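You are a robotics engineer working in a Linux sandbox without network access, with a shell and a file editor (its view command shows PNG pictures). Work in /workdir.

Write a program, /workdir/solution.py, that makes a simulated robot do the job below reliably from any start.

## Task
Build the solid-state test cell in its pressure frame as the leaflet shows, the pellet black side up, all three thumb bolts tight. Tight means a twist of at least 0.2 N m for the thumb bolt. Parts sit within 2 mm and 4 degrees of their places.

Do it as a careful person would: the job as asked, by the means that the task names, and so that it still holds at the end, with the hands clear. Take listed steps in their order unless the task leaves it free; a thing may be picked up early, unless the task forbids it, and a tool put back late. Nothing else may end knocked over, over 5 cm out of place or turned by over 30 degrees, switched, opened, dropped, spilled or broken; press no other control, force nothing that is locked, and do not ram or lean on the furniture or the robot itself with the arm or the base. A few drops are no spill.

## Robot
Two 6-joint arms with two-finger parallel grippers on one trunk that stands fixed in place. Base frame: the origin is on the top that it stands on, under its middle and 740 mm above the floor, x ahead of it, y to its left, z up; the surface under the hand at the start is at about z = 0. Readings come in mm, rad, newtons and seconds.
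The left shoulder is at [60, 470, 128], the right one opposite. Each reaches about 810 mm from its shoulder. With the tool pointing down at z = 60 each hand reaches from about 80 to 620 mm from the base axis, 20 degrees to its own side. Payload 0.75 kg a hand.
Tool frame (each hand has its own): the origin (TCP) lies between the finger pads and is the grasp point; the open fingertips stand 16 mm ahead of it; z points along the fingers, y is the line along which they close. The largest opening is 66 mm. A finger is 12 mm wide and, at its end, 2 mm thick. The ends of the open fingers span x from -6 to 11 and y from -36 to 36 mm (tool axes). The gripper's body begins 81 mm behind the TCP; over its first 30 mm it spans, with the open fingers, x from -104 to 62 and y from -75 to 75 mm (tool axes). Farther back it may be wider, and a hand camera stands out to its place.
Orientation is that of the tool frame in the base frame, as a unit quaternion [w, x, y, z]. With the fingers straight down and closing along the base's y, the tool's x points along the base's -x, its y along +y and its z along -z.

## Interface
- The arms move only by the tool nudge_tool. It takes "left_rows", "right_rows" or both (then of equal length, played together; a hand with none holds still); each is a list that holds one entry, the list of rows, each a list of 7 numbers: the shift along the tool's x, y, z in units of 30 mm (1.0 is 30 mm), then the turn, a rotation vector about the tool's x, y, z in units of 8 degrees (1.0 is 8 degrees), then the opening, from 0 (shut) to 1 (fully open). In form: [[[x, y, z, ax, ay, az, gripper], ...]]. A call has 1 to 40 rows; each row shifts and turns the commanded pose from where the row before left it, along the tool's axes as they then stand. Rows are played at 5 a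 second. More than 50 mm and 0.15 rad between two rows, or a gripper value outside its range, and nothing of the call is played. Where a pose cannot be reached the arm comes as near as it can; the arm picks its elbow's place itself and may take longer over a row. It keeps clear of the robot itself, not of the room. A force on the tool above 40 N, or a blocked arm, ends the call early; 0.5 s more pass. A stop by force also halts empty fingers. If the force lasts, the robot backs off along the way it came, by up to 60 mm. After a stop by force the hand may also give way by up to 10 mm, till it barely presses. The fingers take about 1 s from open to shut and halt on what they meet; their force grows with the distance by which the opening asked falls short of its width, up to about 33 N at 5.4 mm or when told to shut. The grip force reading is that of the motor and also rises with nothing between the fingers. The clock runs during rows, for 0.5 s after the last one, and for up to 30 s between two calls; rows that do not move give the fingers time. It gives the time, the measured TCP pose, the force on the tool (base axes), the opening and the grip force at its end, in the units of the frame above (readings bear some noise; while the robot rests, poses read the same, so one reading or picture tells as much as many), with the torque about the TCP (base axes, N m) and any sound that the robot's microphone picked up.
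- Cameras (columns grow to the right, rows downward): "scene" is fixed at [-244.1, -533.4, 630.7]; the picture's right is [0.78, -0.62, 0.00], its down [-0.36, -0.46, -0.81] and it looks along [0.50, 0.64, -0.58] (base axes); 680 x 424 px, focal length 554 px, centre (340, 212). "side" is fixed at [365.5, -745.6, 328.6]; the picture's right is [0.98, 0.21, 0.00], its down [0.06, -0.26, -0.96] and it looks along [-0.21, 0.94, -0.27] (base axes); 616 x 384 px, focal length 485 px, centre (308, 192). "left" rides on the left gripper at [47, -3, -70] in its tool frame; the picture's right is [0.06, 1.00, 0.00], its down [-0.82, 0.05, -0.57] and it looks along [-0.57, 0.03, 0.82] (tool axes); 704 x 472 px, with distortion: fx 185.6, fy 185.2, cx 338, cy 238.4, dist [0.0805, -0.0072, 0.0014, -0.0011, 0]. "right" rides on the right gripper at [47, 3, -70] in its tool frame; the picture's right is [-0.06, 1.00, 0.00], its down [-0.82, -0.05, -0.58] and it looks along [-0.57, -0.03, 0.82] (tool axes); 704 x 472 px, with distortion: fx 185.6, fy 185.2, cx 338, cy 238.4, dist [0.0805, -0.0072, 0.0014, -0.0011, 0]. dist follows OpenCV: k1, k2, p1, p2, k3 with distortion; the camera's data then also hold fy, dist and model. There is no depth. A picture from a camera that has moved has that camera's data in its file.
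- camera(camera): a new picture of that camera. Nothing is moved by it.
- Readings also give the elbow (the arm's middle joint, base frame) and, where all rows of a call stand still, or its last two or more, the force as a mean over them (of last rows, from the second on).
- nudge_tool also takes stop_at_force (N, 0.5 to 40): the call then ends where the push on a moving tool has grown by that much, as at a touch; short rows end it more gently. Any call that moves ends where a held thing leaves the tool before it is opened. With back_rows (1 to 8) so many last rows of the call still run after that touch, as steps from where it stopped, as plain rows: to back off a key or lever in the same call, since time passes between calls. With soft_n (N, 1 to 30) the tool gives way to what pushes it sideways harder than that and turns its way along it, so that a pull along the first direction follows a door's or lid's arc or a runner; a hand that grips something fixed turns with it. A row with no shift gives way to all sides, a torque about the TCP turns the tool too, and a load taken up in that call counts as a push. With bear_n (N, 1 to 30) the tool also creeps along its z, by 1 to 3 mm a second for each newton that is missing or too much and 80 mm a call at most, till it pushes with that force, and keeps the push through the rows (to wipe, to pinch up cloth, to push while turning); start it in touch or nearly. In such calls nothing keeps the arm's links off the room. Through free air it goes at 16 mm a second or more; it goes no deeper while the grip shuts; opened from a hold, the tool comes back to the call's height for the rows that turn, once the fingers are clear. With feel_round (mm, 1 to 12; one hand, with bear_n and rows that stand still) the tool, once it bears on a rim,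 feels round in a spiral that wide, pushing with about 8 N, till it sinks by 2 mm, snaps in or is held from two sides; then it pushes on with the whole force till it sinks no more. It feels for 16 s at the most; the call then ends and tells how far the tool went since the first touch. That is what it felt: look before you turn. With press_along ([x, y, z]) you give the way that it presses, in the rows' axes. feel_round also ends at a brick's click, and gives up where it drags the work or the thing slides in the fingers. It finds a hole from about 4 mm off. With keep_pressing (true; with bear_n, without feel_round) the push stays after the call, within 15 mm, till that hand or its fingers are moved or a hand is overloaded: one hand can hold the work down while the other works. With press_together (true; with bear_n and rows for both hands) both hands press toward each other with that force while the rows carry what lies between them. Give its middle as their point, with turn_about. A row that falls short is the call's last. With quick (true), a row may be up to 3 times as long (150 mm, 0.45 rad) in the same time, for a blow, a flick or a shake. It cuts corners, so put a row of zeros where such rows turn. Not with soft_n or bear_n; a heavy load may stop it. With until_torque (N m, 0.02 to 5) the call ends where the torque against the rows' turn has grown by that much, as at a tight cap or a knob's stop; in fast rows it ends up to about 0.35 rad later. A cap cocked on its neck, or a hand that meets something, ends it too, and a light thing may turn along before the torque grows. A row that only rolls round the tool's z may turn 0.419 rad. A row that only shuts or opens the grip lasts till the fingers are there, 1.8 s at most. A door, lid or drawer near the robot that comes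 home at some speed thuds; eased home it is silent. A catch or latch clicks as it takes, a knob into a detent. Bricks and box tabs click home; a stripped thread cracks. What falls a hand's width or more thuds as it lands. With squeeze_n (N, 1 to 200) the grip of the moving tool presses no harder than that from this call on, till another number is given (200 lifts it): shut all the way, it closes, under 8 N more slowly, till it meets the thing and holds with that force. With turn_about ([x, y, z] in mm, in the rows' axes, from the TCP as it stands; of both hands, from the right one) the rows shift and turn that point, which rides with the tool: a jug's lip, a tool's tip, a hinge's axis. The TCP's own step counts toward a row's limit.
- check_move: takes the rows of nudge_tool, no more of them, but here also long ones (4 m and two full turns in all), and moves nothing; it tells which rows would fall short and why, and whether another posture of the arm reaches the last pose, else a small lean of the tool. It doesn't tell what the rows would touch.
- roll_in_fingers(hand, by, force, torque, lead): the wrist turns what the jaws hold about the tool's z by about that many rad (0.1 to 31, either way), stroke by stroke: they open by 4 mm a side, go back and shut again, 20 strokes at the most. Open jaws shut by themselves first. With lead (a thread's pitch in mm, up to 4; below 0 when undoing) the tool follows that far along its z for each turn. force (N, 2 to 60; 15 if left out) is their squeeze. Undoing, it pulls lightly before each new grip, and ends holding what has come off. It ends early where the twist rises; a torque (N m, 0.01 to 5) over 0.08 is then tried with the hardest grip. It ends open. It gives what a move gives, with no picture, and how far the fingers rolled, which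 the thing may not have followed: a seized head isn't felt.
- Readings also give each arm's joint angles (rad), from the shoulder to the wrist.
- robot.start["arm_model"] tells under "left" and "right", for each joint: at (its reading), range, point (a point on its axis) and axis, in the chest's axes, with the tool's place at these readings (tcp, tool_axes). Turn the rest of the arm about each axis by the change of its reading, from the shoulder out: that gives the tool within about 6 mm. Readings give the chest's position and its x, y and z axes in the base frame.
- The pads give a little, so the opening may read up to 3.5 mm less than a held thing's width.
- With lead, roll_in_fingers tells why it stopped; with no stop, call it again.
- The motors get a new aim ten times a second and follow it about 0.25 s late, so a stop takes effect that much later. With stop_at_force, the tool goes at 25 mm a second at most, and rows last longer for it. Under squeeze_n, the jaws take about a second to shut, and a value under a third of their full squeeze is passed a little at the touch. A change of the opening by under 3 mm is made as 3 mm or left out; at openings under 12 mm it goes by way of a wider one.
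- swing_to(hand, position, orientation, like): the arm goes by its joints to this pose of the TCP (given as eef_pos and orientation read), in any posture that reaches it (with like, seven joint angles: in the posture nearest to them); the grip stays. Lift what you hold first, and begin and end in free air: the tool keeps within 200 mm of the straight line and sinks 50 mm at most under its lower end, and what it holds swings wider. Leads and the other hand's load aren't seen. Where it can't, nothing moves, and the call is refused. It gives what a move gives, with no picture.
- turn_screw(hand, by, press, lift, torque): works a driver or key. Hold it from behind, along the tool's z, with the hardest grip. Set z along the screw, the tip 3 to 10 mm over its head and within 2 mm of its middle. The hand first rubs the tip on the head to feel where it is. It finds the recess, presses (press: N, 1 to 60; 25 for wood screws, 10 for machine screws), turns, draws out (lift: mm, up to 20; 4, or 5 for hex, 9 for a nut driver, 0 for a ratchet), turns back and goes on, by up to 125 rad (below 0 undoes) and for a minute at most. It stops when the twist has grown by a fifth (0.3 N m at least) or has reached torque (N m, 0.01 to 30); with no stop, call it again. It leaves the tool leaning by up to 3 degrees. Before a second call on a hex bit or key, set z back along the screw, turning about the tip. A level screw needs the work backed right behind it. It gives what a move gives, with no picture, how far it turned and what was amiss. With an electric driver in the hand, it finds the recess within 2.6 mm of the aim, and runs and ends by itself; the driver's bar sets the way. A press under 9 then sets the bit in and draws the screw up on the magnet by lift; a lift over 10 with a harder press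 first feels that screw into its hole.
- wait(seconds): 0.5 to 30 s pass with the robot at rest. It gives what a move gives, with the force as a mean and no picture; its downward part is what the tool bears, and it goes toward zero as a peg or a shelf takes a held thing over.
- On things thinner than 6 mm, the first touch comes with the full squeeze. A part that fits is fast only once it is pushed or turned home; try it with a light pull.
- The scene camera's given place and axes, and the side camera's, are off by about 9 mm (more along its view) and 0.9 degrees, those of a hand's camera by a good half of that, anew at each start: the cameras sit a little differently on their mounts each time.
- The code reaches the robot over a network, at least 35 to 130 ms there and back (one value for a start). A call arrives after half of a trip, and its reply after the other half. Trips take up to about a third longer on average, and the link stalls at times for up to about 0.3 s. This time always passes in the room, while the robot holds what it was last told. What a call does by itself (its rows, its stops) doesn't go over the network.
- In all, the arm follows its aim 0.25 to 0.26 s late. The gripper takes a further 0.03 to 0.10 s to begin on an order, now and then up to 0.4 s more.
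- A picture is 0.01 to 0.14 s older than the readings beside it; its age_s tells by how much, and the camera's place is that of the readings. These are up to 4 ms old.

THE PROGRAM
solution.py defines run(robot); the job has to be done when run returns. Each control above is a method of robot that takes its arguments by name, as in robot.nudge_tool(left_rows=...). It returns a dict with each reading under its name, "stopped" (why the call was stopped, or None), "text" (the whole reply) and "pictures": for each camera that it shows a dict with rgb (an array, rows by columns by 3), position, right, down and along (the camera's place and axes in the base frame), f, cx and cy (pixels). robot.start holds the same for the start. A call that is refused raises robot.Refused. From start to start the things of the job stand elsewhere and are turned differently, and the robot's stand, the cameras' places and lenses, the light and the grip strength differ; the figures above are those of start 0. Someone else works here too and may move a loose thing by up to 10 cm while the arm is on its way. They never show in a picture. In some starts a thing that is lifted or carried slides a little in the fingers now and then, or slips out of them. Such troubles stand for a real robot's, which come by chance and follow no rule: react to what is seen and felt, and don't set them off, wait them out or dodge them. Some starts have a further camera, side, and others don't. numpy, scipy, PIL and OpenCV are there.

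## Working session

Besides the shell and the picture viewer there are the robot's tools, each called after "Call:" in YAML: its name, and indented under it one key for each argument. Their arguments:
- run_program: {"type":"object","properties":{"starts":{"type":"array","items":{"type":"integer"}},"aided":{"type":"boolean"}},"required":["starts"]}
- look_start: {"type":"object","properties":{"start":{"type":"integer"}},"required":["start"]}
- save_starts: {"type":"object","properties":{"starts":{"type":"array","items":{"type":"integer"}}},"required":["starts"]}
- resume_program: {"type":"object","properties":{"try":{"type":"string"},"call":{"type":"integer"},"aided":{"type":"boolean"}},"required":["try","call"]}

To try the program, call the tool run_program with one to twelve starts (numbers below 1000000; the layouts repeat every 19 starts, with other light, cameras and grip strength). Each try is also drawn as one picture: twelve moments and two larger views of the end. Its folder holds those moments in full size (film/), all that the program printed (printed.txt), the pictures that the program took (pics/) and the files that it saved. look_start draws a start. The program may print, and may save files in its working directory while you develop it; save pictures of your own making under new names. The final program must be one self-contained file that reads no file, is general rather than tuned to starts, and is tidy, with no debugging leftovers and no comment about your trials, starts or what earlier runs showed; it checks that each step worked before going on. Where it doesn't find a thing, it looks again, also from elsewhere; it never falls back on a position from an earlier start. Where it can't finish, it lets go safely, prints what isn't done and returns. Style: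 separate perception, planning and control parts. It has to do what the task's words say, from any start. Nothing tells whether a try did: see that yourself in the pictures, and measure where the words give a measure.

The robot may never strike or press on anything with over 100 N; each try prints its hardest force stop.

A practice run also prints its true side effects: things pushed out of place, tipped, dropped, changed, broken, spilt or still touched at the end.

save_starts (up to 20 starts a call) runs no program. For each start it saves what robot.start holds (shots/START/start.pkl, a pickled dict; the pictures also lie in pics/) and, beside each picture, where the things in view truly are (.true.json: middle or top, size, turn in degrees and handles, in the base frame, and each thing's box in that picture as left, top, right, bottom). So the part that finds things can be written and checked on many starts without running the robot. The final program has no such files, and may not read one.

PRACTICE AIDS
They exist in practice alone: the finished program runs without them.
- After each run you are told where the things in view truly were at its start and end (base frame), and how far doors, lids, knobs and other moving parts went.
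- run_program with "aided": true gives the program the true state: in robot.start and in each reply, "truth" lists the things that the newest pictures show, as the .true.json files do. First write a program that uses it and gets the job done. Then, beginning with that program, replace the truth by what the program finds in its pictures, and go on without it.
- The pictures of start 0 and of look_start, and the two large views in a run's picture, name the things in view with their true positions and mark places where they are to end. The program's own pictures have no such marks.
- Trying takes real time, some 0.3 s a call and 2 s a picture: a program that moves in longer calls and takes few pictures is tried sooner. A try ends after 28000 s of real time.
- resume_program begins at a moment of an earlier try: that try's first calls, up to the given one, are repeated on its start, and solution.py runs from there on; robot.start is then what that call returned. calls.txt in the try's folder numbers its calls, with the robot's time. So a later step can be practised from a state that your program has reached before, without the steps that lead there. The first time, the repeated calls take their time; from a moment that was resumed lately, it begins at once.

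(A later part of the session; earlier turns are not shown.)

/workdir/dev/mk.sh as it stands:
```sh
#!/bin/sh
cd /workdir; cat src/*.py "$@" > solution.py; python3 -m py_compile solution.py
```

```bash
cd /workdir; cat src/75_transfers.py src/80_control.py
```

```text
@dataclass
class Grip:
    """How an arm takes a thing: as this kind of part, with this yaw and lean."""

    arm: object
    thing: Thing
    kind: Kind
    yaw: float
    lean: float

    def tool(self, place, turned):
        """Fingers that lean far go as deep round a standing part as there is room, so that it can't squirt out."""
        planner, tool = self.arm.planner, gripping(self.kind, place, self.yaw + turned * place.fallen, self.lean)
        if place.fallen or self.lean < 52 * DEG:
            return tool
        cloud = planner.world.cloud([self.thing])
        deeper = (tool.shifted(depth * heading(self.yaw)) for depth in np.arange(1.0, shortfall(self.kind, self.lean) + 3.0))
        return [tool, *takewhile(lambda pose: planner.reaches(pose) and planner.clearance(pose, spread(self.kind), cloud) > 2.0,
                                 deeper)][-1]

    def reaches_on(self, goal):
        """The arm can carry the thing from above where it rests to this pose of the tool."""
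        tool = gripping(self.kind, self.thing.pose, self.yaw, self.lean)
        hold = Hold(self.thing, self.kind, tool.inverse() @ self.thing.pose, 1.0, tool)
        return self.arm.planner.route(tool.shifted(UP * lift_off(self.kind)), goal, self.kind.width, hold) is not None


@dataclass
class Transfer:
    """A part is taken with a grip and set down at a place with another yaw, at the same lean."""

    cost: float
    grip: Grip
    yaw: float
    place: Pose

    def tool(self, place):
        return gripping(self.grip.kind, place, self.yaw, self.grip.lean)


LEANS = np.array([0, 4, -4, 8, -8, 12, -12, 16, -16, 20, -20, 25, -28, 30, -32, 35, -36, 40, 45, 48, 50, 54, 58,
                  61, 63, 65, 66, 67, 68, 69, 70]) * DEG
ACROSS = np.outer([90, 75, 105, 60, 122, 126, 143, 147, 180], [1, -1]).ravel() * DEG      # for parts that have fallen over
HOVER = 18.0


def leans_within(least, most):
    return LEANS[(LEANS > (least - 0.5) * DEG) & (LEANS < (most + 0.5) * DEG)]


def fitting_leans(kind):
    """The leans with which the fingers can put a part into the frame, and the camera can watch that."""
    return leans_within(*{PELLET: (-12, 12), RING: (-16, 16), SLEEVE: (-20, 50), BOLT: (-8, 50)}.get(kind.shape, (-20, 25)))


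def lift_off(kind):
    """How far the hand rises to get its fingers off a part, or the part out of its holder."""
    return max(kind.shape.height - kind.tips + 14.0, 35.0)


def carrying(arm, place):
    """The pose nearest to the tool's own with which the held part lies at a place, set straight as far as the arm reaches."""
    tool, hold, part = arm.tool, arm.hold, arm.tool @ arm.hold.pose
    turn = turn_between(part.R[:, 2], place.R[:, 2])
    if hold.kind is Kinds.plate and place.p[2] > BASE_TOP:
        turn = rot_z(wrap(place.yaw - part.yaw, 120 * DEG)) @ turn
    turns = (rotation(share * rotation_vector(turn)) @ tool.R for share in (1.0, 0.7, 0.4, 0.0))
    poses = [Pose(place.p - axes @ hold.pose.p, axes) for axes in turns]
    return next((pose for pose in poses if arm.planner.reaches(pose, -0.05)), poses[0])


def surroundings(world, thing, point):
    """The cloud of all but a thing and the stack of fitted parts at a point."""
    return world.cloud([thing] + [other for other in world.things if other.fitted and apart(other.pose.p, point) < 5])


def can_take(arms, world, thing, leans):
    kind, cloud = thing.kind, surroundings(world, thing, thing.pose.p)
    return any(arm.planner.grips(kind, thing.pose, lean, lift_off(kind), cloud) for lean in leans for arm in arms)


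def plan_transfer(arms, world, thing, place, leans):
    """The best way to carry a part to a place in the frame or on the table, or None."""
    kind, best, in_frame = thing.kind, None, place.p[2] > 1.0 and not place.fallen
    at, over = (place.shifted(UP * (height - kind.seat) * in_frame) for height in (kind.release, kind.entry))
    rise = max(over.p[2] - place.p[2] + HOVER, kind.shape.height - kind.tips + 10.0)
    around_part, around_place = surroundings(world, thing, thing.pose.p), surroundings(world, thing, place.p)
    for lean in leans:
        if best is not None and best.cost < 6.0 * abs(lean) and not thing.pose.fallen:
            break
        for arm in arms:
            takes = sorted((cost + thing.distrust(arm, yaw, lean), yaw) for cost, yaw in
                           arm.planner.grips(kind, thing.pose, lean, lift_off(kind), around_part))
            for take_cost, take_yaw in takes if kind is Kinds.plate else takes[:2]:
                grip, yaws = Grip(arm, thing, kind, take_yaw, lean), None
                if kind is Kinds.plate and in_frame:
                    yaws = take_yaw + place.yaw - thing.pose.yaw + np.array([0, 120, 240]) * DEG
                for put_cost, put_yaw in arm.planner.grips(kind, at, lean, rise, around_place, yaws)[:1]:
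                    transfer = Transfer(take_cost + put_cost, grip, put_yaw, place)
                    if (best is None or transfer.cost < best.cost) and grip.reaches_on(transfer.tool(over.shifted(UP * HOVER))):
                        best = transfer
    return best


@contextmanager
def supposing(thing, pose):
    before, thing.pose = thing.pose, pose
    try:
        yield
    finally:
        thing.pose = before


def stopovers(world, thing, rests, goal):
    """Poses on the bare table; those with a short detour and much room come first."""
    taken, found = KDTree(np.vstack([world.cloud([thing]), world.clutter])[:, :2]), []
    for x, y, rest in product(range(80, 425, 25), range(-400, 401, 25), rests):
        pose = rest.shifted([x, y, 0.0])
        room = taken.query(pose.apply(thing.kind.shape.surface)[:, :2])[0].min()
        if room > 15.0 and apart(pose.p, thing.pose.p) > 30.0:
            found.append((apart(pose.p, thing.pose.p) + 0.3 * apart(pose.p, goal) + 8.0 * max(0.0, 40.0 - room), pose))
    return [pose for _, pose in sorted(found, key=lambda option: option[0])]


def leads_on(arms, world, thing, stopover, place):
    """From a stopover the part can go on to its place, or at least be stood up."""
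    kind = thing.kind
    with supposing(thing, stopover):
        if stopover.fallen and kind is not Kinds.bolt:
            return plan_transfer(arms, world, thing, settled(stopover, 0.0), leans_within(-36, 58)) is not None
        return plan_transfer(arms, world, thing, place, fitting_leans(kind) if stopover.fallen else leans_within(-12, 12)) is not None


def plan_fetch(arms, world, thing, place):
    """A way to put a part down on the table so that it is easier to take: standing, or else lying another way; or None."""
    shape, pose, choices = thing.kind.shape, thing.pose, []
    if shape is not BOLT:
        choices.append(([Pose(CENTRE, rot_z(pose.yaw))], leans_within(-36, 58) if pose.fallen else leans_within(-20, 70)))
    if pose.fallen:
        rests = sorted(shape.rests, key=lambda rest: abs(rest.tilt - min(pose.tilt, 90 * DEG)))[:1]
        choices.append(([Pose(CENTRE, rot_z(yaw * DEG)) @ rest for rest in rests for yaw in range(0, 360, 45)], ACROSS))
    for rests, leans in choices:
        for stopover in stopovers(world, thing, rests, place.p)[:300] if can_take(arms, world, thing, leans) else ():
            fetch = leads_on(arms, world, thing, stopover, place) and plan_transfer(arms, world, thing, stopover, leans)
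            if fetch:
                return fetch
    return None


def plan_next(arms, world, things, place):
    """The next transfer for one of these like parts: to the place, or else to a stopover; or None."""
    def direct(leans):
        plans = [plan_transfer(arms, world, thing, place, leans) for thing in things]
        return min(filter(None, plans), key=lambda plan: plan.cost, default=None)

    fetches = (plan_fetch(arms, world, thing, place) for thing in things)
    return direct(fitting_leans(things[0].kind)) or next(filter(None, fetches), None) or direct(leans_within(-36, 58))


@dataclass
class Raking:
    """A sleeve is held aslant and set behind a part that no hand can take, to draw it nearer."""

    grip: Grip
    part: Thing
    start: np.ndarray
    slant: float
    yaw: float
    pull: float

    LEAN = 80 * DEG
    HOLDS = ((40, 30), (60, 35), (72, 40), (78, 45), (82, 52), (84, 60))       # the fingertips' place on the sleeve; its slant
    SLACK = 5.0         # between the sleeve and the part, before the pull

    @property
    def catch(self):
        """The round shape that the sleeve pulls at, and the height of the sleeve's lowest point."""
        shape = self.part.kind.shape
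        return (shape.knob, PLATE_TOP + 5.5) if shape is PLATE else (shape, 5.5)

    def sleeve(self, point):
        """The sleeve's pose behind the part, when that stands at a point. It steepens as it pulls, which lifts the hand."""
        (shape, level), slant = self.catch, self.slant - 0.2 * DEG * max(0.0, (self.start - point) @ heading(self.yaw))
        behind = max(outer + (top - level) * np.tan(slant) for _, outer, _, top in shape.tubes) + self.SLACK
        axes = rot_z(self.yaw) @ rot_y(-slant)
        return Pose(at_height(point, level) + behind * heading(self.yaw) + SLEEVE.radius * axes[:, 0], axes)

    def tools(self):
        """The tool above the part, and then along the pull."""
        points = [self.start - pulled * heading(self.yaw) for pulled in np.linspace(0.0, self.pull + self.SLACK, 5)]
        tools = [gripping(self.grip.kind, self.sleeve(point), self.yaw, self.grip.lean) for point in points]
        return [tools[0].shifted(UP * (self.catch[0].height - self.catch[1] + 12.0))] + tools


def draws_clear(arms, world, part, way):
    """Nothing stands in the way of a part that slides along, and it can be taken where it ends."""
    cloud = world.cloud([part])
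    low = cloud[cloud[:, 2] < part.kind.shape.height + 5.0]
    if any(part.kind.shape.distance(part.pose.shifted(way * share).local(low)[:, :2]).min() < 8.0 for share in (0.5, 1.0)):
        return False
    with supposing(part, part.pose.shifted(0.8 * way)):
        return can_take(arms, world, part, leans_within(40, 61))


def plan_raking(arms, world, part):
    """The way to draw a part into reach with the steepest sleeve and the shortest hold on it, or None."""
    sleeves = [sleeve for sleeve in world.unfitted(Kinds.sleeve) if not sleeve.pose.fallen]
    for (tips, slant), arm, sleeve in product(Raking.HOLDS, arms, sleeves):
        kind, lean = replace(Kinds.sleeve, tips=tips, squeeze=200.0), Raking.LEAN - slant * DEG
        cloud, takes = world.cloud([part, sleeve]), arm.planner.grips(kind, sleeve.pose, lean, lift_off(kind), world.cloud([sleeve]))
        for (_, take_yaw), pull, yaw in product(takes[:1], (30.0, 45.0, 60.0, 75.0, 90.0), arm.planner.yaws(7.5)):
            raking = Raking(Grip(arm, sleeve, kind, take_yaw, lean), part, part.pose.p, slant * DEG, yaw, pull)
            if (all(arm.planner.reaches(tool, 0.012) and arm_clearance(arm.kinematics, tool, cloud) > 7 for tool in raking.tools())
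                    and draws_clear(arms, world, part, -pull * heading(yaw)) and raking.grip.reaches_on(raking.tools()[0])):
                return raking
    return None


HUB = np.array([0.0, 0.0, 12.0])            # the point of the tool that lies on a turned bolt's axis
BOLT_TIGHT = 9.5                            # height of a tight bolt's tip


@dataclass
class Strokes:
    """An arm turns a bolt's head from the first yaw down to the last, again and again."""

    arm: object
    bolt: Thing
    lean: float
    first: float
    last: float

    def tool(self, yaw):
        axes = tool_axes(yaw, self.lean)
        height = BOLT_TIGHT + Kinds.bolt.tips + 4.0 * np.cos(self.lean) + 4.5 * np.sin(self.lean)
        return Pose(at_height(self.bolt.pose.p, height) - axes @ HUB, axes)

    def arc(self, start, end):
        return [self.tool(yaw) for yaw in np.linspace(start, end, int(abs(end - start) / 0.125) + 2)[1:]]


def plan_strokes(arms, world, bolt):
    """The widest strokes, with the least lean, that an arm has room for; or None."""
    cloud, twists = world.cloud([bolt]), np.arange(-160, 161, 10) * DEG
    for lean in np.array([0, 8, 15, 20, 25, 30, 35]) * DEG:
        found = []
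        for arm in arms:
            planner, probe = arm.planner, Strokes(arm, bolt, lean, 0.0, 0.0)
            yaws = planner.bearing(bolt.pose.p) + twists
            room = [planner.reaches(tool, 0.02) and planner.reaches(tool.shifted(UP * 25), 0.02)
                    and arm_clearance(arm.kinematics, tool, cloud) > 12 and finger_clearance(tool, 38.0, cloud) > 1.5
                    for tool in map(probe.tool, yaws)]
            for count in range(10, 20 if lean == 0 else 15):
                for i in range(len(yaws) - count + 1):
                    if all(room[i:i + count]):
                        middle = yaws[i:i + count].mean()
                        cost = 10 * planner.strain(probe.tool(middle)) + 0.3 * abs(middle - yaws.mean()) - count
                        found.append((cost, Strokes(arm, bolt, lean, yaws[i + count - 1], yaws[i])))
        if found:
            return min(found, key=lambda option: option[0])[1]
    return None


# =====================================================================
# Control: moving the soft arms
# =====================================================================

class Link:
    """The robot and its latest readings."""

    def __init__(self, robot):
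        self.robot, self.readings = robot, robot.start

    def call(self, name, **arguments):
        try:
            reply = getattr(self.robot, name)(**arguments)
        except self.robot.Refused as refusal:
            raise Trouble("%s was refused: %s" % (name, refusal))
        if "left_eef_pos" in reply:
            self.readings = reply
        return reply


class Arm:
    """Each joint rests anywhere within a friction band about its aim, so the aim is set off to make up for it."""

    SAG = np.array([0.0, -1.88, -1.8, -9.0, -7.0, 0.0]) * TICK          # per N m of the arm's weight
    BAND = np.array([2.8, 2.2, 4.4, 0.6, 0.2, 2.2]) * TICK
    LEARNING = np.array([0.4, 0.4, 0.4, 0.2, 0.2, 0.3])
    STUCK = np.array([1.5, 0.9, 1.3, 0.0, 0.0, 3.0]) * TICK               # a joint this near is left alone

    def __init__(self, link, side, world):
        self.link, self.side, start = link, side, link.readings
        self.kinematics = Kinematics(start["arm_model"][side], np.array(start["chest position"]))
        mount = self.kinematics.forward(self.angles).inverse() @ camera_pose(start["pictures"][side])
        self.calibration = Calibration(self.kinematics, mount)
        self.planner = Planner(self.calibration, world)
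        world.add_arm(self.kinematics.shoulder)
        self.aimed, self.bias = self.angles, np.zeros(6)
        self.grip, self.hold, self.slipped = OPEN, None, False

    def reading(self, name):
        return self.link.readings[self.side + "_" + name]

    @property
    def angles(self):
        """The joint readings, refined by the finer reading of the TCP."""
        a = np.array(self.reading("joint angles"))[JOINTS] * self.kinematics.signs
        tcp = self.kinematics.forward(a).p
        slopes = self.kinematics.jacobian(a, tcp)[:3]
        return a + slopes.T @ np.linalg.solve(slopes @ slopes.T + 400.0 ** 2 * np.eye(3), self.reading("eef_pos") - tcp)

    @property
    def tool(self):
        return self.calibration.tool(self.angles)

    @property
    def opening(self):
        return self.reading("opening")

    def look(self):
        data = self.link.call("camera", camera=self.side)["pictures"][self.side]
        picture = Picture(data, self.angles, self.tool, self.calibration.mount, self.opening)
        picture.mask_fingers()
        return picture

    def aim(self, goal, way):
        """The aim that brings the joints to goal when they come the given way (-1 to 1 each)."""
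        weight = self.kinematics.weight_torque(goal)
        band = self.BAND + [0.0, 0.8 * TICK * abs(weight[1]), 0.0, 0.0, 0.0, 0.0]
        aim = goal + self.SAG * weight + band * way + self.bias
        aim[0] = np.clip(aim[0], self.kinematics.low[0], self.kinematics.high[0])
        return aim

    def joints_for(self, tool):
        goal = self.calibration.angles_for(tool)
        if goal[2] < self.kinematics.low[2] - 0.04:
            raise Trouble("a pose is out of the %s arm's reach" % self.side)
        return goal

    def swing(self, aim):
        pose = self.kinematics.forward(aim)
        try:
            reply = self.link.call("swing_to", hand=self.side, position=pose.p.tolist(),
                                   orientation=np.roll(Rotation.from_matrix(pose.R).as_quat(), 1).tolist(),
                                   like=np.insert(aim * self.kinematics.signs, 2, 0.0).tolist())
        except Trouble:
            return self.play(np.linspace(self.aimed, aim, int(np.abs(aim - self.aimed).max() / 0.05) + 2)[1:])
        self.aimed = aim
        self.check(reply)

    def play(self, aims, **options):
        for first in range(0, len(aims), 40):
            rows, pose = [], self.kinematics.forward(self.aimed)
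            for aim in aims[first:first + 40]:
                step = pose.inverse() @ self.kinematics.forward(aim)
                rows.append(np.r_[step.p / 30, rotation_vector(step.R) / (8 * DEG), self.grip / OPEN].tolist())
                pose, self.aimed = pose @ step, aim
            self.check(self.link.call("nudge_tool", **{self.side + "_rows": [rows]}, **options))

    def check(self, reply):
        if reply["stopped"] or "out of reach" in reply["text"]:
            self.aimed = self.aim(self.angles, 0.0)
            self.slipped |= "left the tool" in (reply["stopped"] or "")
            raise Trouble("the %s arm was stopped: %s" % (self.side, reply["stopped"] or "out of reach"))

    def paced(self, path, speed):
        """Joint angles for each row along a path of joint angles, starting and ending gently."""
        poses = [self.kinematics.forward(a) for a in path]
        changes = np.array([a.change_to(b) for a, b in zip(poses, poses[1:])])
        lengths = np.max([np.linalg.norm(changes[:, :3], axis=1), 250 * np.linalg.norm(changes[:, 3:], axis=1),
                          250 * np.abs(np.diff(path, axis=0)).max(axis=1)], axis=0)
        marks = np.r_[0.0, np.cumsum(lengths + 1e-6)]
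        steps = np.ones(1) * speed / 5 * 0.35
        while steps.sum() < marks[-1]:
            count = np.arange(len(steps) + 1)
            steps = speed / 5 * np.minimum(0.35 * (1 + np.minimum(count, count[::-1])), 1.0)
        places = np.cumsum(steps) / steps.sum() * marks[-1]
        return np.array([np.interp(places, marks, joint) for joint in np.transpose(path)]).T

    def follow(self, legs, speed):
        """Along legs of tool poses, at speed mm a second."""
        goals = [self.angles]
        for leg in legs:
            goals += list(self.paced([goals[-1]] + [self.joints_for(tool) for tool in leg], speed))
        aims = [self.aim(goal, np.clip((goal - before) / TICK, -1, 1)) for before, goal in zip(goals, goals[1:])]
        self.play(aims)
        self.swing(aims[-1])

    def travel(self, goal):
        legs = self.planner.route(self.tool, goal, self.opening, self.hold)
        if legs is None:
            raise Trouble("no clear way for the %s arm" % self.side)
        if legs:
            self.follow(legs, 150.0 if self.hold is None else 120.0)

    def glide(self, goal, speed=50.0):
        self.follow([straight(self.tool, goal)], speed)

    def rise(self, height):
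        """Straight up, as far as the arm reaches."""
        way = list(takewhile(lambda tool: self.planner.reaches(tool, -0.05), straight(self.tool, self.tool.shifted(UP * height), 3.0)))
        if way and height > 0.5:
            self.follow([way], 50.0)

    def relax(self):
        """Stops pressing on whatever the hand touches."""
        self.swing(self.aim(self.angles, 0.0))

    def step(self, tool, point=PINCH, press=0.0, learn=True):
        """One short move that brings a point of the tool to where that pose has it, pressing down with press N.

        The wrist, which has little friction, makes up for the joints that are left alone."""
        goal, now = self.joints_for(tool), self.angles
        slopes = self.kinematics.jacobian(goal, tool.apply(point))[:3]
        way = np.sign(goal - now) * (np.abs(goal - now) > self.STUCK)
        left = (goal - now) * (way == 0)
        goal -= left
        wrist = slopes[:, 3:5]
        goal[3:5] += np.linalg.solve(wrist.T @ wrist + 40.0 ** 2 * np.eye(2), wrist.T @ (slopes @ left))
        torque = -1e-3 * press * slopes[2]
        if press:
            way[1:3] = np.sign(torque[1:3])
        self.swing(self.aim(goal, way) - self.SAG * torque)
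        if learn:
            change = self.LEARNING * np.abs(way) * np.clip(goal - self.angles, -4 * TICK, 4 * TICK)
            self.bias = np.clip(self.bias + change, -6 * TICK, 6 * TICK)

    def miss(self, tool, point):
        return self.tool.apply(point) - tool.apply(point)

    def settle(self, tool, tolerance, point=PINCH, tries=7, height_tolerance=1.3):
        """Corrects until the given point of the tool is where that pose has it."""
        for _ in range(tries):
            miss = self.miss(tool, point)
            if np.hypot(miss[0], miss[1]) < tolerance and abs(miss[2]) < height_tolerance:
                return
            if np.linalg.norm(miss) > 12.0 or self.reading("force")[2] > 12.0:
                raise Trouble("the %s hand is held back by something" % self.side)
            self.step(tool, point)

    def lower(self, tool, point, stride=1.3):
        """Down to a pose in short steps, or until something bears the hand. Returns the height that is left."""
        pressing, free = 0.0, [0.5]
        while True:
            height, force = self.miss(tool, point)[2], self.reading("force")[2]
            if height < 0.4 or pressing > 10.0 or (pressing >= 3.0 and force - np.median(free) > 3.5):
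                return height
            drop = min(stride, height) if not pressing else 0.3
            self.step(tool.shifted(UP * (height - drop)), point, pressing, learn=False)
            sunk = height - self.miss(tool, point)[2]
            if sunk < 0.45:
                pressing += 1.5
            else:
                pressing = max(0.0, pressing - 1.5 * sunk)
                free.append(self.reading("force")[2])

    def feel_floor(self, tool, point=PINCH):
        """Down till the hand is borne, as expected at this pose. Returns how much higher it was."""
        self.glide(tool.shifted(UP * 5.0))
        return self.lower(tool.shifted(-UP * 6.0), point) - 6.0

    def set_fingers(self, opening):
        self.grip = float(np.clip(opening, 0.0, OPEN))
        self.play([self.aimed] * 2, squeeze_n=200.0)

    def shut_fingers(self, squeeze, opening=0.0):
        """With so many N, or else just to an opening."""
        self.grip, self.slipped = opening, False
        self.play([self.aimed] * 6, squeeze_n=200.0 if opening else squeeze)

    @property
    def gripped(self):
        """The fingers stand as wide as the held part."""
        return self.hold is not None and not self.slipped and -4.0 < self.opening - self.hold.kind.width < 1.5

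    def turn(self, way, torque):
        """Along tool poses about an upright axis. True if a twist of this many N m ended it."""
        goals = [self.joints_for(tool) for tool in way]
        aims = [self.aim(goal, np.clip((goal - before) / TICK, -1, 1)) for before, goal in zip([self.angles] + goals, goals)]
        try:
            self.play(aims, until_torque=torque)
        except Trouble:
            if "torque" not in (self.link.readings["stopped"] or ""):
                raise
            return True
        if abs(wrap(self.tool.yaw - way[-1].yaw)) < 0.15:
            return False
        self.relax()
        return True
```

```bash
cd /workdir; cat dev/trace.py; cat dev/an45.py | head -80; cat dev/drop.py; cat dev/t1.py; ls runs | tail -40
```

```text
import pickle,sys,traceback
LOG,MOVES=[],[]; NOTES=open('notes.txt','w'); JOB=[]
def fmt(x): return np.round(x,2).tolist() if isinstance(x,(np.ndarray,float)) else x
def note(*a): print('%4d'%JOB[0].arms[0].link.readings['time_s'],*map(fmt,a),flush=True,file=NOTES)
def hook(owner,name,after=None,before=None):
    f=owner[name] if isinstance(owner,dict) else getattr(owner,name)
    def g(*a,**k):
        b=before and before(*a,**k); r=f(*a,**k)
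        if after: after(r,b,*a,**k)
        return r
    owner.__setitem__(name,g) if isinstance(owner,dict) else setattr(owner,name,g)
def logged_look(p,_,arm):
    w=JOB[0].world; fr=sys._getframe(2); tag=fr.f_code.co_name+'<'+fr.f_back.f_code.co_name
    LOG.append(dict(n=len(LOG)+1,tag=tag,side=arm.side,angles=p.angles,tool=(p.tool.p,p.tool.R),mount=(p.mount.p,p.mount.R),opening=p.opening,lens=(p.focal,p.centre,p.distortion),
        base=w.base and (w.base.p,w.base.R),things=[(t.kind.name,t.pose.p,t.pose.R,t.fitted is not None) for t in w.things],fixtures=[(v.p,v.R) for v in w.fixtures.values()],
        hold=arm.hold and (arm.hold.kind.name,arm.hold.pose.p,arm.hold.pose.R),t=arm.link.readings['time_s'],step=JOB[0].to_fit[0][0].name if JOB[0].to_fit else 'tighten'))
G=globals(); N=lambda:'#%d'%len(LOG)
hook(Arm,'look',logged_look)
for n in('swing','play'): hook(Arm,n,lambda r,b,arm,aim,n=n,**k:MOVES.append((n,arm.side,b[0],arm.aimed,b[1],arm.angles,arm.link.readings['time_s'],arm.hold and arm.hold.kind.name,arm.bias.copy(),arm.reading('moment'),arm.reading('force'),arm.calibration.values.copy())),lambda arm,*a,**k:(arm.aimed,arm.angles))
hook(Arm,'check',None,lambda arm,r:r['stopped'] and note('STOP',r['stopped'][:170]))
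hook(Link,'call',lambda r,b,link,name,**k:[note('SOUND',l) for l in r['text'].split('\n') if 'sound' in l.lower() or 'hear' in l.lower()])
hook(Scout,'take_stock',lambda r,b,s:note('stock',len(s.world.things),len(s.world.fixtures),[len(a.calibration.base_sightings) for a in s.arms]))
hook(Scout,'survey',lambda r,b,s:note('survey',s.world.base.p,s.world.base.yaw/DEG,[len(a.calibration.base_sightings) for a in s.arms],[fmt(a.calibration.values[:6]/DEG) for a in s.arms]))
hook(Scout,'find',lambda r,b,s,t,near:note('found',t.kind.name,t.pose.p,'tilt',t.pose.tilt/DEG,'yaw',t.pose.yaw/DEG,'middle',t.pose.apply(UP*t.kind.shape.height/2),'near',near))
hook(G,'search_fallen',lambda r,b,p,shape,*a,**k:r.pose and note('  fallen',a[2],r.support,r.pose.apply(UP*shape.height/2),r.pose.tilt/DEG,r.pose.yaw/DEG))
hook(Fitter,'rake',lambda r,b,f,k:note('raked',k.part.pose.p),lambda f,k:note('RAKE',k.part.kind.name,k.start,k.grip.kind.tips,k.slant/DEG,k.yaw/DEG,k.pull))
hook(Fitter,'set_down',None,lambda f,a,pl,*x:note('SET DOWN',pl.p,pl.tilt/DEG))
hook(G,'search',lambda r,b,p,shape,*a,**k:r.pose and note('  search',round(shape.radius),shape.height,r.support,r.pose and r.pose.p))
hook(G,'see_loose',lambda r,b,p,t,pl,w,s,hd:note('  loose',N(),r.pose.p-pl.p,r.support,r.points,tint([p],r.pose.apply(LOOKS[t.kind.shape].probe)) if s>5 else ''))
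hook(G,'see_held',lambda r,b,p,h,w:note('  held',N(),p.tool.R.T@(p.tool@h.pose).change_to(r.pose)[:3],p.tool.R.T@(p.tool@h.pose).change_to(r.pose)[3:]/DEG,r.support,r.points,'z',r.pose.p[2]))
hook(G,'see_base',lambda r,b,p,w,*a:note('  base',N(),r and np.r_[w.base.change_to(r.pose if hasattr(r,'pose') else r)[:3],wrap(r.yaw-w.base.yaw)/DEG]))
hook(G,'see_fitted',lambda r,b,p,t,ex,w,*a,**k:note('  fitted',t[0].kind.name,w.base.local(r.pose.p),r.pose.tilt/DEG,r.support,r.points))
hook(Fitter,'take',lambda r,b,f,t:note('  hold',t.arm.hold.pose.p,t.arm.opening,t.arm.reading('finger_force')),lambda f,t:note('TAKE',t.thing.kind.name,t.arm.side,round(t.lean/DEG),t.thing.pose.p,round(t.thing.pose.tilt/DEG)))
def fed(r,b,f,arm,tool,depth):
    pt=arm.hold.pose.p; D=[np.r_[arm.calibration.tool(m[5]).apply(pt)-tool.apply(pt),m[10][2]] for m in MOVES[b:] if m[0]=='swing']
    note('  feed',round(depth,1),len(D),'end %.1f(%.1f,%.1f)%.0fN |'%(D[-1][2],D[-1][0],D[-1][1],D[-1][3]),' '.join('%.1f(%.1f,%.1f)%.0f'%(d[2],d[0],d[1],d[3]) for d in D))
hook(Arm,'feel_floor',lambda r,b,arm,*a:note('  floor',r,arm.reading('force')[2]))
hook(Fitter,'feed',fed,lambda *a:len(MOVES))
hook(G,'see_bolt_tip',lambda r,b,ps,bolt:note('  tip',N(),r.p-bolt.p))
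hook(Fitter,'drop_in',lambda r,b,f,arm:note('  drop_in',r,arm.opening))
hook(Fitter,'check_seat',lambda r,b,f,t,*a:note('SEAT',t.kind.name,r))
hook(G,'search_leaflet',lambda r,b,*a:note('  leaflet',r.support,r.pose and np.r_[r.pose.p[:2],r.pose.yaw/DEG]))
hook(Turner,'tighten',None,lambda t:note('TIGHTEN',t.arm.side,t.strokes.lean/DEG,(t.strokes.first-t.strokes.last)/DEG))
hook(Turner,'watch',lambda r,b,t:note('  bolt',N(),r))
hook(Arm,'turn',lambda r,b,arm,way,tq:note('  turn',r,round(wrap(arm.tool.yaw-way[-1].yaw)/DEG),arm.reading('moment'),arm.miss(way[-1],HUB),arm.opening))
hook(Turner,'torque_up',lambda r,b,t:note('  torque',r,' '.join('%.1f:%.2f'%(wrap(yaw_and_lean(t.arm.calibration.tool(m[5]))[0]-t.strokes.first)/DEG,m[9][2]) for m in MOVES[b:] if m[0]=='swing')),lambda t:len(MOVES))
hook(Job,'recover',None,lambda j,t:note('RECOVER',t))
hook(Job,'give_up',None,lambda j,t:note('GIVE UP',t))
hook(Job,'__init__',lambda r,b,j,robot:JOB.append(j))
def print(*a,_p=print,**k):
    if 'file' in k or not str(a[0]).startswith(('fitted','tight')): _p(*a,**k)
_run=run
def run(robot):
    try: _run(robot); note('END')
    finally: pickle.dump((LOG,MOVES),open('log.pkl','wb'))
exec(open('/workdir/dev/load.py').read())
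K={k.name:k for k in vars(Kinds).values() if isinstance(k,Kind)}
def world_of(e):
    w=World(); w.base=Pose(*e['base'])
    for n,p,R,f in e['things']:
        t=Thing(K[n],Pose(p,R)); t.fitted=w.base.inverse()@t.pose if f else None; w.things.append(t)
    for s,(p,R) in zip((RACK,TRAY,LEAFLET),e['fixtures']): w.fixtures[s]=Pose(p,R)
    return w
if __name__=='__main__':
  for run,ns in (('025_start59',range(104,117)),('025_start64',range(40,52))):
    for p in run_pictures(run,lambda e:e['n'] in ns and e['hold']):
        w=world_of(p.e); k=K[p.e['hold'][0]]; th=[t for t in w.things if t.kind is k and t.fitted is None][0]
        h=Hold(th,Pose(*p.e['hold'][1:]),0.85,None); f=see_held(p,h,w); print(run,p.e['n'],k.name,(p.tool@h.pose).change_to(f.pose)*[1,1,1,57,57,57],round(f.support,2))
  for run in sorted(glob.glob('runs/02[235]_start*/log.pkl')):
    run=run.split('/')[1]; L=pickle.load(open(f'runs/{run}/log.pkl','rb')); L=L[0] if isinstance(L,tuple) else L
    j=[e['n'] for e in L if e['step']=='steel jacket' and e['tag'].startswith('insert')][-1:]
    pp=[e['n'] for e in L if e['step']=='pellet' and (e['tag'].startswith('insert') or e['tag'].startswith('visit<look_round'))][-3:]
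    out=[]
    for q in run_pictures(run,lambda e:e['n'] in j+pp):
        w=world_of(q.e); mates=[t for t in w.things if t.kind is Kinds.body]+[t for t in w.things if t.kind is Kinds.jacket and t.fitted]
        base=see_base(q,w) or w.base
        fit=see_fitted(q,mates,base@mates[0].fitted,w,None,0.7); top=(base@Pose(at_height(base.local(fit.pose.p),71.))).p
        out.append('%s%d:%d'%(q.e['step'][-6:-5].upper()+q.tag[0],q.e['n'],shows_pellet(q,top)))
    if out: print(run,*out)

DROPS={}; RNG=[]; TRUTH={}
def keep_truth(r,b,link,name,**k):
    if name=='camera' and r.get('truth'):
        for t in r['truth']: TRUTH.setdefault(t['name'],{})[tuple(np.round(t['centre']))]=t
hook(Link,'call',keep_truth)
hook(Scout,'find',lambda r,b,s,t,near:[note('   truth',n,x['centre'],x.get('size'),x.get('yaw')) for n in TRUTH if n.split()[-1]==t.kind.name.split()[-1] for x in TRUTH[n].values() if apart(x['centre'],t.pose.p)<90],lambda *a:TRUTH.clear())
_travel=Arm.travel
def travel(arm,goal):
    if not RNG: RNG.append(np.random.default_rng(int(abs(JOB[0].arms[0].calibration.values[0])*1e7)))
    if arm.hold and DROPS.get(arm.hold.kind.name,0)>0 and not arm.hold.thing.pose.fallen and arm.hold.kind.squeeze<100:
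        DROPS[arm.hold.kind.name]-=1
        way=[t for leg in arm.planner.route(arm.tool,goal,arm.opening,arm.hold) for t in leg]; n=int(len(way)*RNG[0].uniform(0.0,0.6))+1
        arm.follow([way[:n]],120); note('DROP',(arm.tool@arm.hold.pose).p); arm.set_fingers(arm.opening+12); arm.slipped=True; raise Trouble('forced drop')
    _travel(arm,goal)
Arm.travel=travel

def build(j):
    w=j.world; j.scout.survey(); note('clutter',len(w.clutter),w.clutter[w.clutter[:,1]<-330][::12,:2])
    for k in (Kinds.cup,Kinds.plate):
        part=w.unfitted(k)[0]
        if not can_take(j.arms,w,part,leans_within(-20,70)):
            def step():
                if j.rake_in(part): return False
                f=plan_fetch(j.arms,w,part,w.base@Pose(UP*k.seat)); j.fitter.take(f.grip); j.fitter.set_down(f.grip.arm,f.place,f.tool(f.place)); return True
            j.persist(step); return
    DROPS.update({'spacer sleeve':1,'brass piston':1,'thumb bolt':1,'steel piston':1})
    for k in (Kinds.sleeve,Kinds.brass_piston,Kinds.bolt):
        things=w.unfitted(k); moved=[]
        def step():
            if DROPS[k.name]:
                t=min(filter(None,[plan_transfer(j.arms,w,th,w.base@Pose(at_height(BOLT_PLACES[0],k.seat)),LEANS[:19]) for th in things]),key=lambda t:t.cost)
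                j.fitter.take(t.grip); t.grip.arm.travel(t.tool(t.place.shifted(UP*(k.entry-k.seat+HOVER))))
            th=[t for t in things if t.pose.fallen]
            if not th or (k is Kinds.bolt and moved): return True
            f=plan_fetch(j.arms,w,th[0],w.base@Pose(at_height(BOLT_PLACES[0],k.seat)))
            if f is None: note('NO FETCH'); return True
            j.fitter.take(f.grip); j.fitter.set_down(f.grip.arm,f.place,f.tool(f.place)); moved.append(1); j.scout.find(th[0],th[0].pose.apply(UP*k.shape.height/2)); return False
        Job.TRIES=4
        try: j.persist(step)
        except Trouble as e: note('FAILED',e); j.free_hands()
Job.build=build
023_start49
023_start50
023_start53
023_start54
023_start55
024_start0
025_start57
025_start58
025_start59
025_start60
025_start62
025_start64
025_start68
025_start69
025_start70
025_start72
025_start74
025_start75
026_start0
026_start1
026_start2
026_start23
026_start28
026_start3
026_start4
026_start5
026_start7
026_start9
027_start76
027_start77
027_start80
027_start81
027_start83
027_start85
027_start86
027_start87
027_start88
027_start89
027_start91
027_start93
```

```bash
cd /workdir; sh dev/mk.sh && cat dev/load.py; for r in 026_start0 026_start1 026_start2 026_start3 026_start5 026_start7 026_start23 026_start28 026_start4 026_start9; do echo == $r; grep -E "DROP|found|truth|FAILED|NO FETCH" runs/$r/notes.txt | cut -c1-170; done
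```

```text
import glob,pickle,sys
for f in sorted(glob.glob('/workdir/src/*.py')): exec(compile(open(f).read(),f,'exec'))
np.set_printoptions(linewidth=220,suppress=True,precision=2)
def old_pictures(run):
    """pictures of the early data runs with nominal poses"""
    L=pickle.load(open(f'/workdir/runs/{run}/log.pkl','rb')); st=L[0]['r']; last=st; out=[]
    K={h:Kinematics(st['arm_model'][h],np.array([0,0,128.])) for h in('left','right')}
    rd=lambda r,h:np.array(r[h+'_joint angles'])[JOINTS]*K[h].signs
    M={h:Pose(st[h+'_eef_pos'],Rotation.from_quat(np.roll(st[h+'_orientation'],-1)).as_matrix()).inverse()@camera_pose(st['pictures'][h]) for h in K}
    for e in L:
        if 'left_eef_pos' in e['r']: last=e['r']
        if e['call']=='camera' and e['kw']['camera'] in K:
            h=e['kw']['camera']; a=rd(last,h)
            p=Picture(e['r']['pictures'][h],a,K[h].forward(a),M[h],last[h+'_opening']); p.h=h; p.tag=e['tag']; p.truth=e['r'].get('truth'); out.append(p)
    return out,K,M,st
def sheet(ims,cols,name):
    ims=list(ims)
    while len(ims)%cols: ims.append(ims[0]*0)
    cv2.imwrite(name,np.vstack([np.hstack(ims[i:i+cols]) for i in range(0,len(ims),cols)]))
def crop(pic,pts,size=300,half=None,extra=(),centre=None):
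    uv=pic.project(pts); c=(uv.min(0)+uv.max(0))/2 if centre is None else centre; half=half or np.ptp(uv,axis=0).max()/2+8; k=size/(2*half)
    A=np.array([[k,0,size/2-k*c[0]],[0,k,size/2-k*c[1]]]); im=cv2.warpAffine(np.ascontiguousarray(pic.rgb[:,:,::-1]),A,(size,size),flags=cv2.INTER_CUBIC)
    for col,P in[((0,0,255),pts)]+list(extra):
        if len(P):
            for u in pic.project(P)@A[:,:2].T+A[:,2]: cv2.circle(im,(int(u[0]*4),int(u[1]*4)),4,col,-1,cv2.LINE_AA,2)
    return im

def old_calibrated(st_,fingers=True):
    P,K,M,st=old_pictures(f'011_start{st_}'); C={h:Calibration(K[h],M[h]) for h in K}
    t=[t for t in st['truth'] if t['name']=='pressure frame base'][0]; base=Pose(at_height(t['centre'],0),rot_z(t['yaw']*DEG))
    def update():
        for p in P: p.tool=C[p.h].tool(p.angles); p.mount=C[p.h].mount; p.mask_fingers()
    if fingers:
        for h in K:
            for p in [p for p in P if p.h==h and p.tag=='survey'][:2]:
                f=find_fingertips(p)
                if f.support>.6: C[h].note_fingers(p,f)
        base=calibrate(list(C.values()),base)
    update()
    for search,doubt in((35,[15]*3+[.05]*3),(4,[3]*3+[.02]*3)):
        for h in K: C[h].base_sightings=[]
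        for p in P:
            f=fit_pose(p,BASE,base,doubt,search); p.basefit=f
            if f.support*f.points>(100 if search>10 else 70) and f.support>.75: C[p.h].note_base(p,f)
        base=calibrate(list(C.values()),base); update()
    return P,C,base,st
def calibrated_pictures():
    D=pickle.load(open('/workdir/tmp/cal.pkl','rb'))
    for s,(P,base,truth) in D.items():
        for p in P: p.start=s; p.base=base; yield p
def revive(p):
    q=Picture(dict(rgb=p.rgb,f=p.focal[0],fy=p.focal[1],cx=p.centre[0],cy=p.centre[1],dist=p.distortion),p.angles,p.tool,p.mount,p.opening); q.mask_fingers()
    for k in('tag','truth','h','start','base'): setattr(q,k,getattr(p,k,None))
    return q

import os
def run_pictures(run,pick=lambda e:True):
    """pictures of a logged run, with the poses believed at the time"""
    L=pickle.load(open(f'/workdir/runs/{run}/log.pkl','rb')); L=L[0] if isinstance(L,tuple) else L
    files=sorted((f for f in glob.glob(f'/workdir/runs/{run}/pics/*.png') if not os.path.basename(f).startswith('000')),key=lambda f:int(os.path.basename(f).split('_')[0]))
    for e in L:
        if not pick(e): continue
        f,c,d=e['lens']; p=Picture(dict(rgb=cv2.imread(files[e['n']-1])[:,:,::-1].copy(),f=f[0],fy=f[1],cx=c[0],cy=c[1],dist=d),e['angles'],Pose(*e['tool']),Pose(*e['mount']),e['opening'])
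        p.mask_fingers(); p.e=e; p.tag=e['tag']; p.base=e['base'] and Pose(*e['base']); p.h=e['side']; yield p
def zoom(p,point,half=45,size=300,label=None,pts=()):
    c=p.project(np.array(point,float)); k=size/(2*half); A=np.array([[-k,0,size/2+k*c[0]],[0,-k,size/2+k*c[1]]])
    im=cv2.warpAffine(np.ascontiguousarray(p.rgb[:,:,::-1]),A,(size,size),flags=cv2.INTER_CUBIC)
    if len(pts):
        for u in p.project(pts)@A[:,:2].T+A[:,2]: cv2.circle(im,(int(u[0]*4),int(u[1]*4)),4,(0,0,255),-1,cv2.LINE_AA,2)
    cv2.putText(im,label or p.tag,(3,12),0,.45,(0,255,255),1); return im

def survey_set(run,calibrated=True):
    """survey pictures with the run's final calibration recovered from its logged base pictures"""
    s=int(run.split('start')[1]); st=pickle.load(open(f'/workdir/shots/{s if s<38 else s%19}/start.pkl','rb'))
    class R: start=st
    W=World(); L=Link(R); A={h:Arm(L,h,W) for h in('left','right')}
    P=list(run_pictures(run,lambda e:e['tag'] in('survey','fingers','base')))
    for h in A: A[h].calibration.nominal_mount=[p for p in P if p.h==h][0].mount
    for p in P: p.arm=A[p.h]
    def update():
        for p in P: p.tool=p.arm.calibration.tool(p.angles); p.mount=p.arm.calibration.mount; p.mask_fingers()
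    update()
    for p in P:
        if p.tag=='fingers':
            f=find_fingertips(p)
            if f.support>.6: p.arm.calibration.note_fingers(p,f)
    C=[a.calibration for a in A.values()]; base=calibrate(C,P[0].base); update()
    if calibrated:
        for search,doubt in((35,[15]*3+[.05]*3),(4,[3]*3+[.02]*3)):
            for c in C: c.base_sightings=[]
            for p in P:
                if p.tag=='base' or calibrated=='all':
                    f=fit_pose(p,BASE,base,doubt,search)
                    if f.support*f.points>70 and f.support>.7: p.arm.calibration.note_base(p,f)
            base=calibrate(C,base); update()
    return P,A,base
== 026_start0
 226 DROP [253.95, 38.45, 61.33]
 247 found spacer sleeve [255.74, -47.19, 34.0] tilt 90.0 yaw 91.69 middle [254.4, -1.71, 34.0] near [255.26, 39.87, 138.42]
 247    truth spacer sleeve [253.0, 0.0, 36.0] [14.0, 13.0, 91.0] -126.0
 247    truth spacer sleeve [255.0, -77.0, 54.0] [14.0, 13.0, 91.0] -87.0
 247    truth spacer sleeve [258.0, -129.0, 54.0] [14.0, 13.0, 91.0] -87.0
 469 found spacer sleeve [297.74, 75.42, 28.0] tilt 90.0 yaw 90.67 middle [297.21, 120.92, 28.0] near [254.39, -50.64, 34.0]
 469    truth spacer sleeve [252.0, 4.0, 34.0] [14.0, 13.0, 91.0] -114.0
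 549 found spacer sleeve [263.08, -57.38, 27.0] tilt 0.0 yaw 0.0 middle [263.08, -57.38, 72.5] near [298.71, 76.23, 28.0]
 549    truth spacer sleeve [252.0, 4.0, 34.0] [14.0, 13.0, 91.0] -114.0
 549    truth spacer sleeve [255.0, -77.0, 54.0] [14.0, 13.0, 91.0] -87.0
 549    truth spacer sleeve [258.0, -129.0, 54.0] [14.0, 13.0, 91.0] -87.0
 590 found brass piston [317.6, 594.6, 24.0] tilt 180.0 yaw -110.76 middle [317.6, 594.6, 12.0] near [318.05, 544.75, 53.45]
 590    truth brass piston [319.0, 594.0, 12.0] [32.0, 32.0, 24.0] 143.0
== 026_start1
 210 DROP [257.97, -288.1, 151.61]
 226 found spacer sleeve [258.49, -288.37, 0.0] tilt 0.0 yaw -0.0 middle [258.49, -288.37, 45.5] near [259.19, -287.19, 227.39]
 226    truth spacer sleeve [177.0, -284.0, 54.0] [14.0, 13.0, 91.0] -68.0
 226    truth spacer sleeve [197.0, -332.0, 54.0] [14.0, 13.0, 91.0] -68.0
 226    truth spacer sleeve [259.0, -288.0, 46.0] [14.0, 13.0, 91.0] -72.0
 251 DROP [210.03, 107.72, 45.65]
 271 found brass piston [172.16, 140.78, 24.0] tilt 180.0 yaw -84.98 middle [172.16, 140.78, 12.0] near [210.3, 106.1, 63.72]
 271    truth brass piston [174.0, 140.0, 12.0] [32.0, 32.0, 24.0] -106.0
 344 found brass piston [171.55, 140.7, 24.0] tilt 179.99 yaw -84.97 middle [171.55, 140.7, 12.0] near [170.01, 138.7, 24.0]
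 344    truth brass piston [174.0, 140.0, 12.0] [32.0, 32.0, 24.0] -106.0
 419 found brass piston [171.79, 140.7, 24.0] tilt 179.99 yaw -84.95 middle [171.79, 140.69, 12.0] near [169.55, 139.03, 24.0]
 419    truth brass piston [174.0, 140.0, 12.0] [32.0, 32.0, 24.0] -106.0
 474 FAILED the brass piston is not where it was
 505 DROP [262.49, -362.99, 59.2]
 525 found thumb bolt [264.67, -364.65, 3.5] tilt 0.09 yaw -68.01 middle [264.71, -364.73, 63.0] near [262.87, -362.65, 175.29]
 525    truth thumb bolt [242.0, -315.0, 63.0] [26.0, 26.0, 119.0] -68.0
== 026_start2
 214 DROP [312.58, -211.99, 151.05]
 231 found spacer sleeve [186.02, -215.63, 7.0] tilt 90.0 yaw -26.34 middle [226.8, -235.81, 7.0] near [312.38, -211.39, 228.49]
 231    truth spacer sleeve [273.0, -213.0, 54.0] [14.0, 13.0, 91.0] -78.0
 231    truth spacer sleeve [229.0, -236.0, 23.0] [14.0, 13.0, 91.0] -89.0
 231 NO FETCH
 254 DROP [274.68, -85.18, 46.53]
 274 found brass piston [341.95, -56.08, 24.0] tilt 180.0 yaw 51.56 middle [341.95, -56.08, 12.0] near [275.0, -84.55, 64.58]
 274    truth brass piston [340.0, -58.0, 12.0] [32.0, 32.0, 24.0] 89.0
 314 found brass piston [302.64, -115.2, 24.0] tilt 180.0 yaw -119.36 middle [302.64, -115.2, 12.0] near [341.95, -56.08, 24.0]
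 314    truth brass piston [300.0, -117.0, 12.0] [32.0, 32.0, 24.0] 89.0
 381 found brass piston [318.1, -78.24, 16.0] tilt 90.0 yaw -0.34 middle [330.1, -78.31, 16.0] near [330.43, -75.29, 16.0]
 381    truth brass piston [327.0, -80.0, 16.0] [32.0, 32.0, 24.0] 89.0
 446 found brass piston [330.06, -51.44, 0.0] tilt 0.0 yaw 126.32 middle [330.06, -51.44, 12.0] near [329.39, -50.25, 12.0]
 446    truth brass piston [328.0, -54.0, 12.0] [32.0, 32.0, 24.0] -96.0
 446 FAILED a step doesn't come to an end
 495 found thumb bolt [345.9, -306.18, 3.5] tilt 0.2 yaw -78.08 middle [345.99, -306.37, 63.0] near [345.77, -302.9, 150.88]
 495    truth thumb bolt [331.0, -255.0, 63.0] [26.0, 26.0, 119.0] -78.0
 522 DROP [332.81, -252.69, 57.56]
 543 found thumb bolt [333.77, -255.94, 3.5] tilt 0.17 yaw -78.08 middle [333.89, -256.07, 63.0] near [332.92, -253.02, 175.13]
 543    truth thumb bolt [321.0, -202.0, 63.0] [26.0, 26.0, 119.0] -78.0
 543    truth thumb bolt [330.0, -256.0, 63.0] [26.0, 26.0, 119.0] -78.0
== 026_start3
 212 DROP [249.21, -77.8, 61.25]
 233 found spacer sleeve [250.17, -77.78, 0.0] tilt 0.0 yaw -0.0 middle [250.17, -77.78, 45.5] near [249.25, -77.42, 137.19]
 233    truth spacer sleeve [247.0, -76.0, 46.0] [14.0, 13.0, 91.0] -154.0
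 259 DROP [529.75, 304.52, 148.23]
 283 found brass piston [465.23, 332.99, 24.0] tilt 180.0 yaw -145.14 middle [465.23, 332.99, 12.0] near [528.75, 303.84, 165.85]
 283    truth brass piston [464.0, 334.0, 12.0] [32.0, 32.0, 24.0] 18.0
 363 found brass piston [393.02, 372.75, 16.0] tilt 90.0 yaw -0.29 middle [405.02, 372.68, 16.0] near [405.84, 375.16, 16.0]
 363    truth brass piston [402.0, 375.0, 16.0] [32.0, 32.0, 24.0] 89.0
 423 found brass piston [305.15, 323.41, 0.0] tilt 0.0 yaw 64.25 middle [305.15, 323.41, 12.0] near [305.47, 325.39, 12.0]
 423    truth brass piston [303.0, 325.0, 12.0] [32.0, 32.0, 24.0] -150.0
 449 DROP [275.47, -255.42, 45.91]
 468 found thumb bolt [275.86, -257.02, 3.5] tilt 0.1 yaw -113.2 middle [275.93, -257.09, 63.0] near [276.76, -254.36, 161.27]
 468    truth thumb bolt [296.0, -204.0, 63.0] [26.0, 26.0, 119.0] -113.0
== 026_start5
 211 DROP [365.22, -196.47, 121.05]
 228 found spacer sleeve [378.93, -205.79, 34.0] tilt 90.0 yaw -67.54 middle [396.31, -247.84, 34.0] near [365.41, -195.99, 197.64]
 228    truth spacer sleeve [353.0, -193.0, 54.0] [14.0, 13.0, 91.0] -70.0
 228    truth spacer sleeve [370.0, -242.0, 54.0] [14.0, 13.0, 91.0] -69.0
 228    truth spacer sleeve [388.0, -249.0, 37.0] [14.0, 13.0, 91.0] -158.0
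 276 found spacer sleeve [397.64, -295.13, 34.0] tilt 90.0 yaw 103.99 middle [386.63, -250.98, 34.0] near [377.86, -205.89, 34.0]
 276    truth spacer sleeve [361.0, -242.0, 54.0] [14.0, 13.0, 91.0] -78.0
 276    truth spacer sleeve [378.0, -252.0, 37.0] [14.0, 13.0, 91.0] -166.0
 276 NO FETCH
 301 DROP [375.59, 292.57, 44.57]
 321 found brass piston [476.31, 253.74, 19.1] tilt 51.63 yaw 165.2 middle [467.21, 256.14, 26.54] near [375.56, 291.84, 62.58]
 536 RECOVER the brass piston can't be found
 579 FAILED the brass piston is not where it was
 608 DROP [421.85, -232.17, 44.66]
 628 found thumb bolt [517.76, -279.84, 2.99] tilt 84.76 yaw 158.01 middle [462.82, -257.65, 8.42] near [422.85, -231.95, 161.19]
 628    truth thumb bolt [461.0, -262.0, 25.0] [26.0, 26.0, 119.0] 89.0
 628 NO FETCH
== 026_start7
 210 DROP [369.15, -137.9, 120.63]
 226 found spacer sleeve [370.1, -157.16, 7.0] tilt 90.0 yaw 177.73 middle [324.63, -155.35, 7.0] near [368.1, -137.84, 196.94]
 226    truth spacer sleeve [385.0, -119.0, 54.0] [14.0, 13.0, 91.0] -92.0
 226    truth spacer sleeve [383.0, -171.0, 54.0] [14.0, 13.0, 91.0] -92.0
 226    truth spacer sleeve [321.0, -155.0, 7.0] [14.0, 13.0, 91.0] 87.0
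 301 found spacer sleeve [329.46, -125.86, 0.0] tilt 0.0 yaw 66.05 middle [329.46, -125.86, 45.5] near [330.05, -124.74, 45.5]
 301    truth spacer sleeve [385.0, -119.0, 54.0] [14.0, 13.0, 91.0] -92.0
 301    truth spacer sleeve [383.0, -171.0, 54.0] [14.0, 13.0, 91.0] -92.0
 301    truth spacer sleeve [326.0, -125.0, 46.0] [14.0, 13.0, 91.0] 12.0
 323 DROP [430.32, 320.98, 44.01]
 343 found brass piston [441.65, 317.22, 0.0] tilt 0.0 yaw -0.0 middle [441.65, 317.22, 12.0] near [430.71, 321.43, 62.03]
 343    truth brass piston [435.0, 318.0, 12.0] [32.0, 32.0, 24.0] 166.0
 376 DROP [434.19, -228.82, 59.19]
 482 found thumb bolt [423.04, -492.93, 2.99] tilt 84.76 yaw 88.85 middle [424.23, -433.69, 8.42] near [436.86, -228.66, 176.61]
 482 NO FETCH
== 026_start23
== 026_start28
== 026_start4
== 026_start9
```

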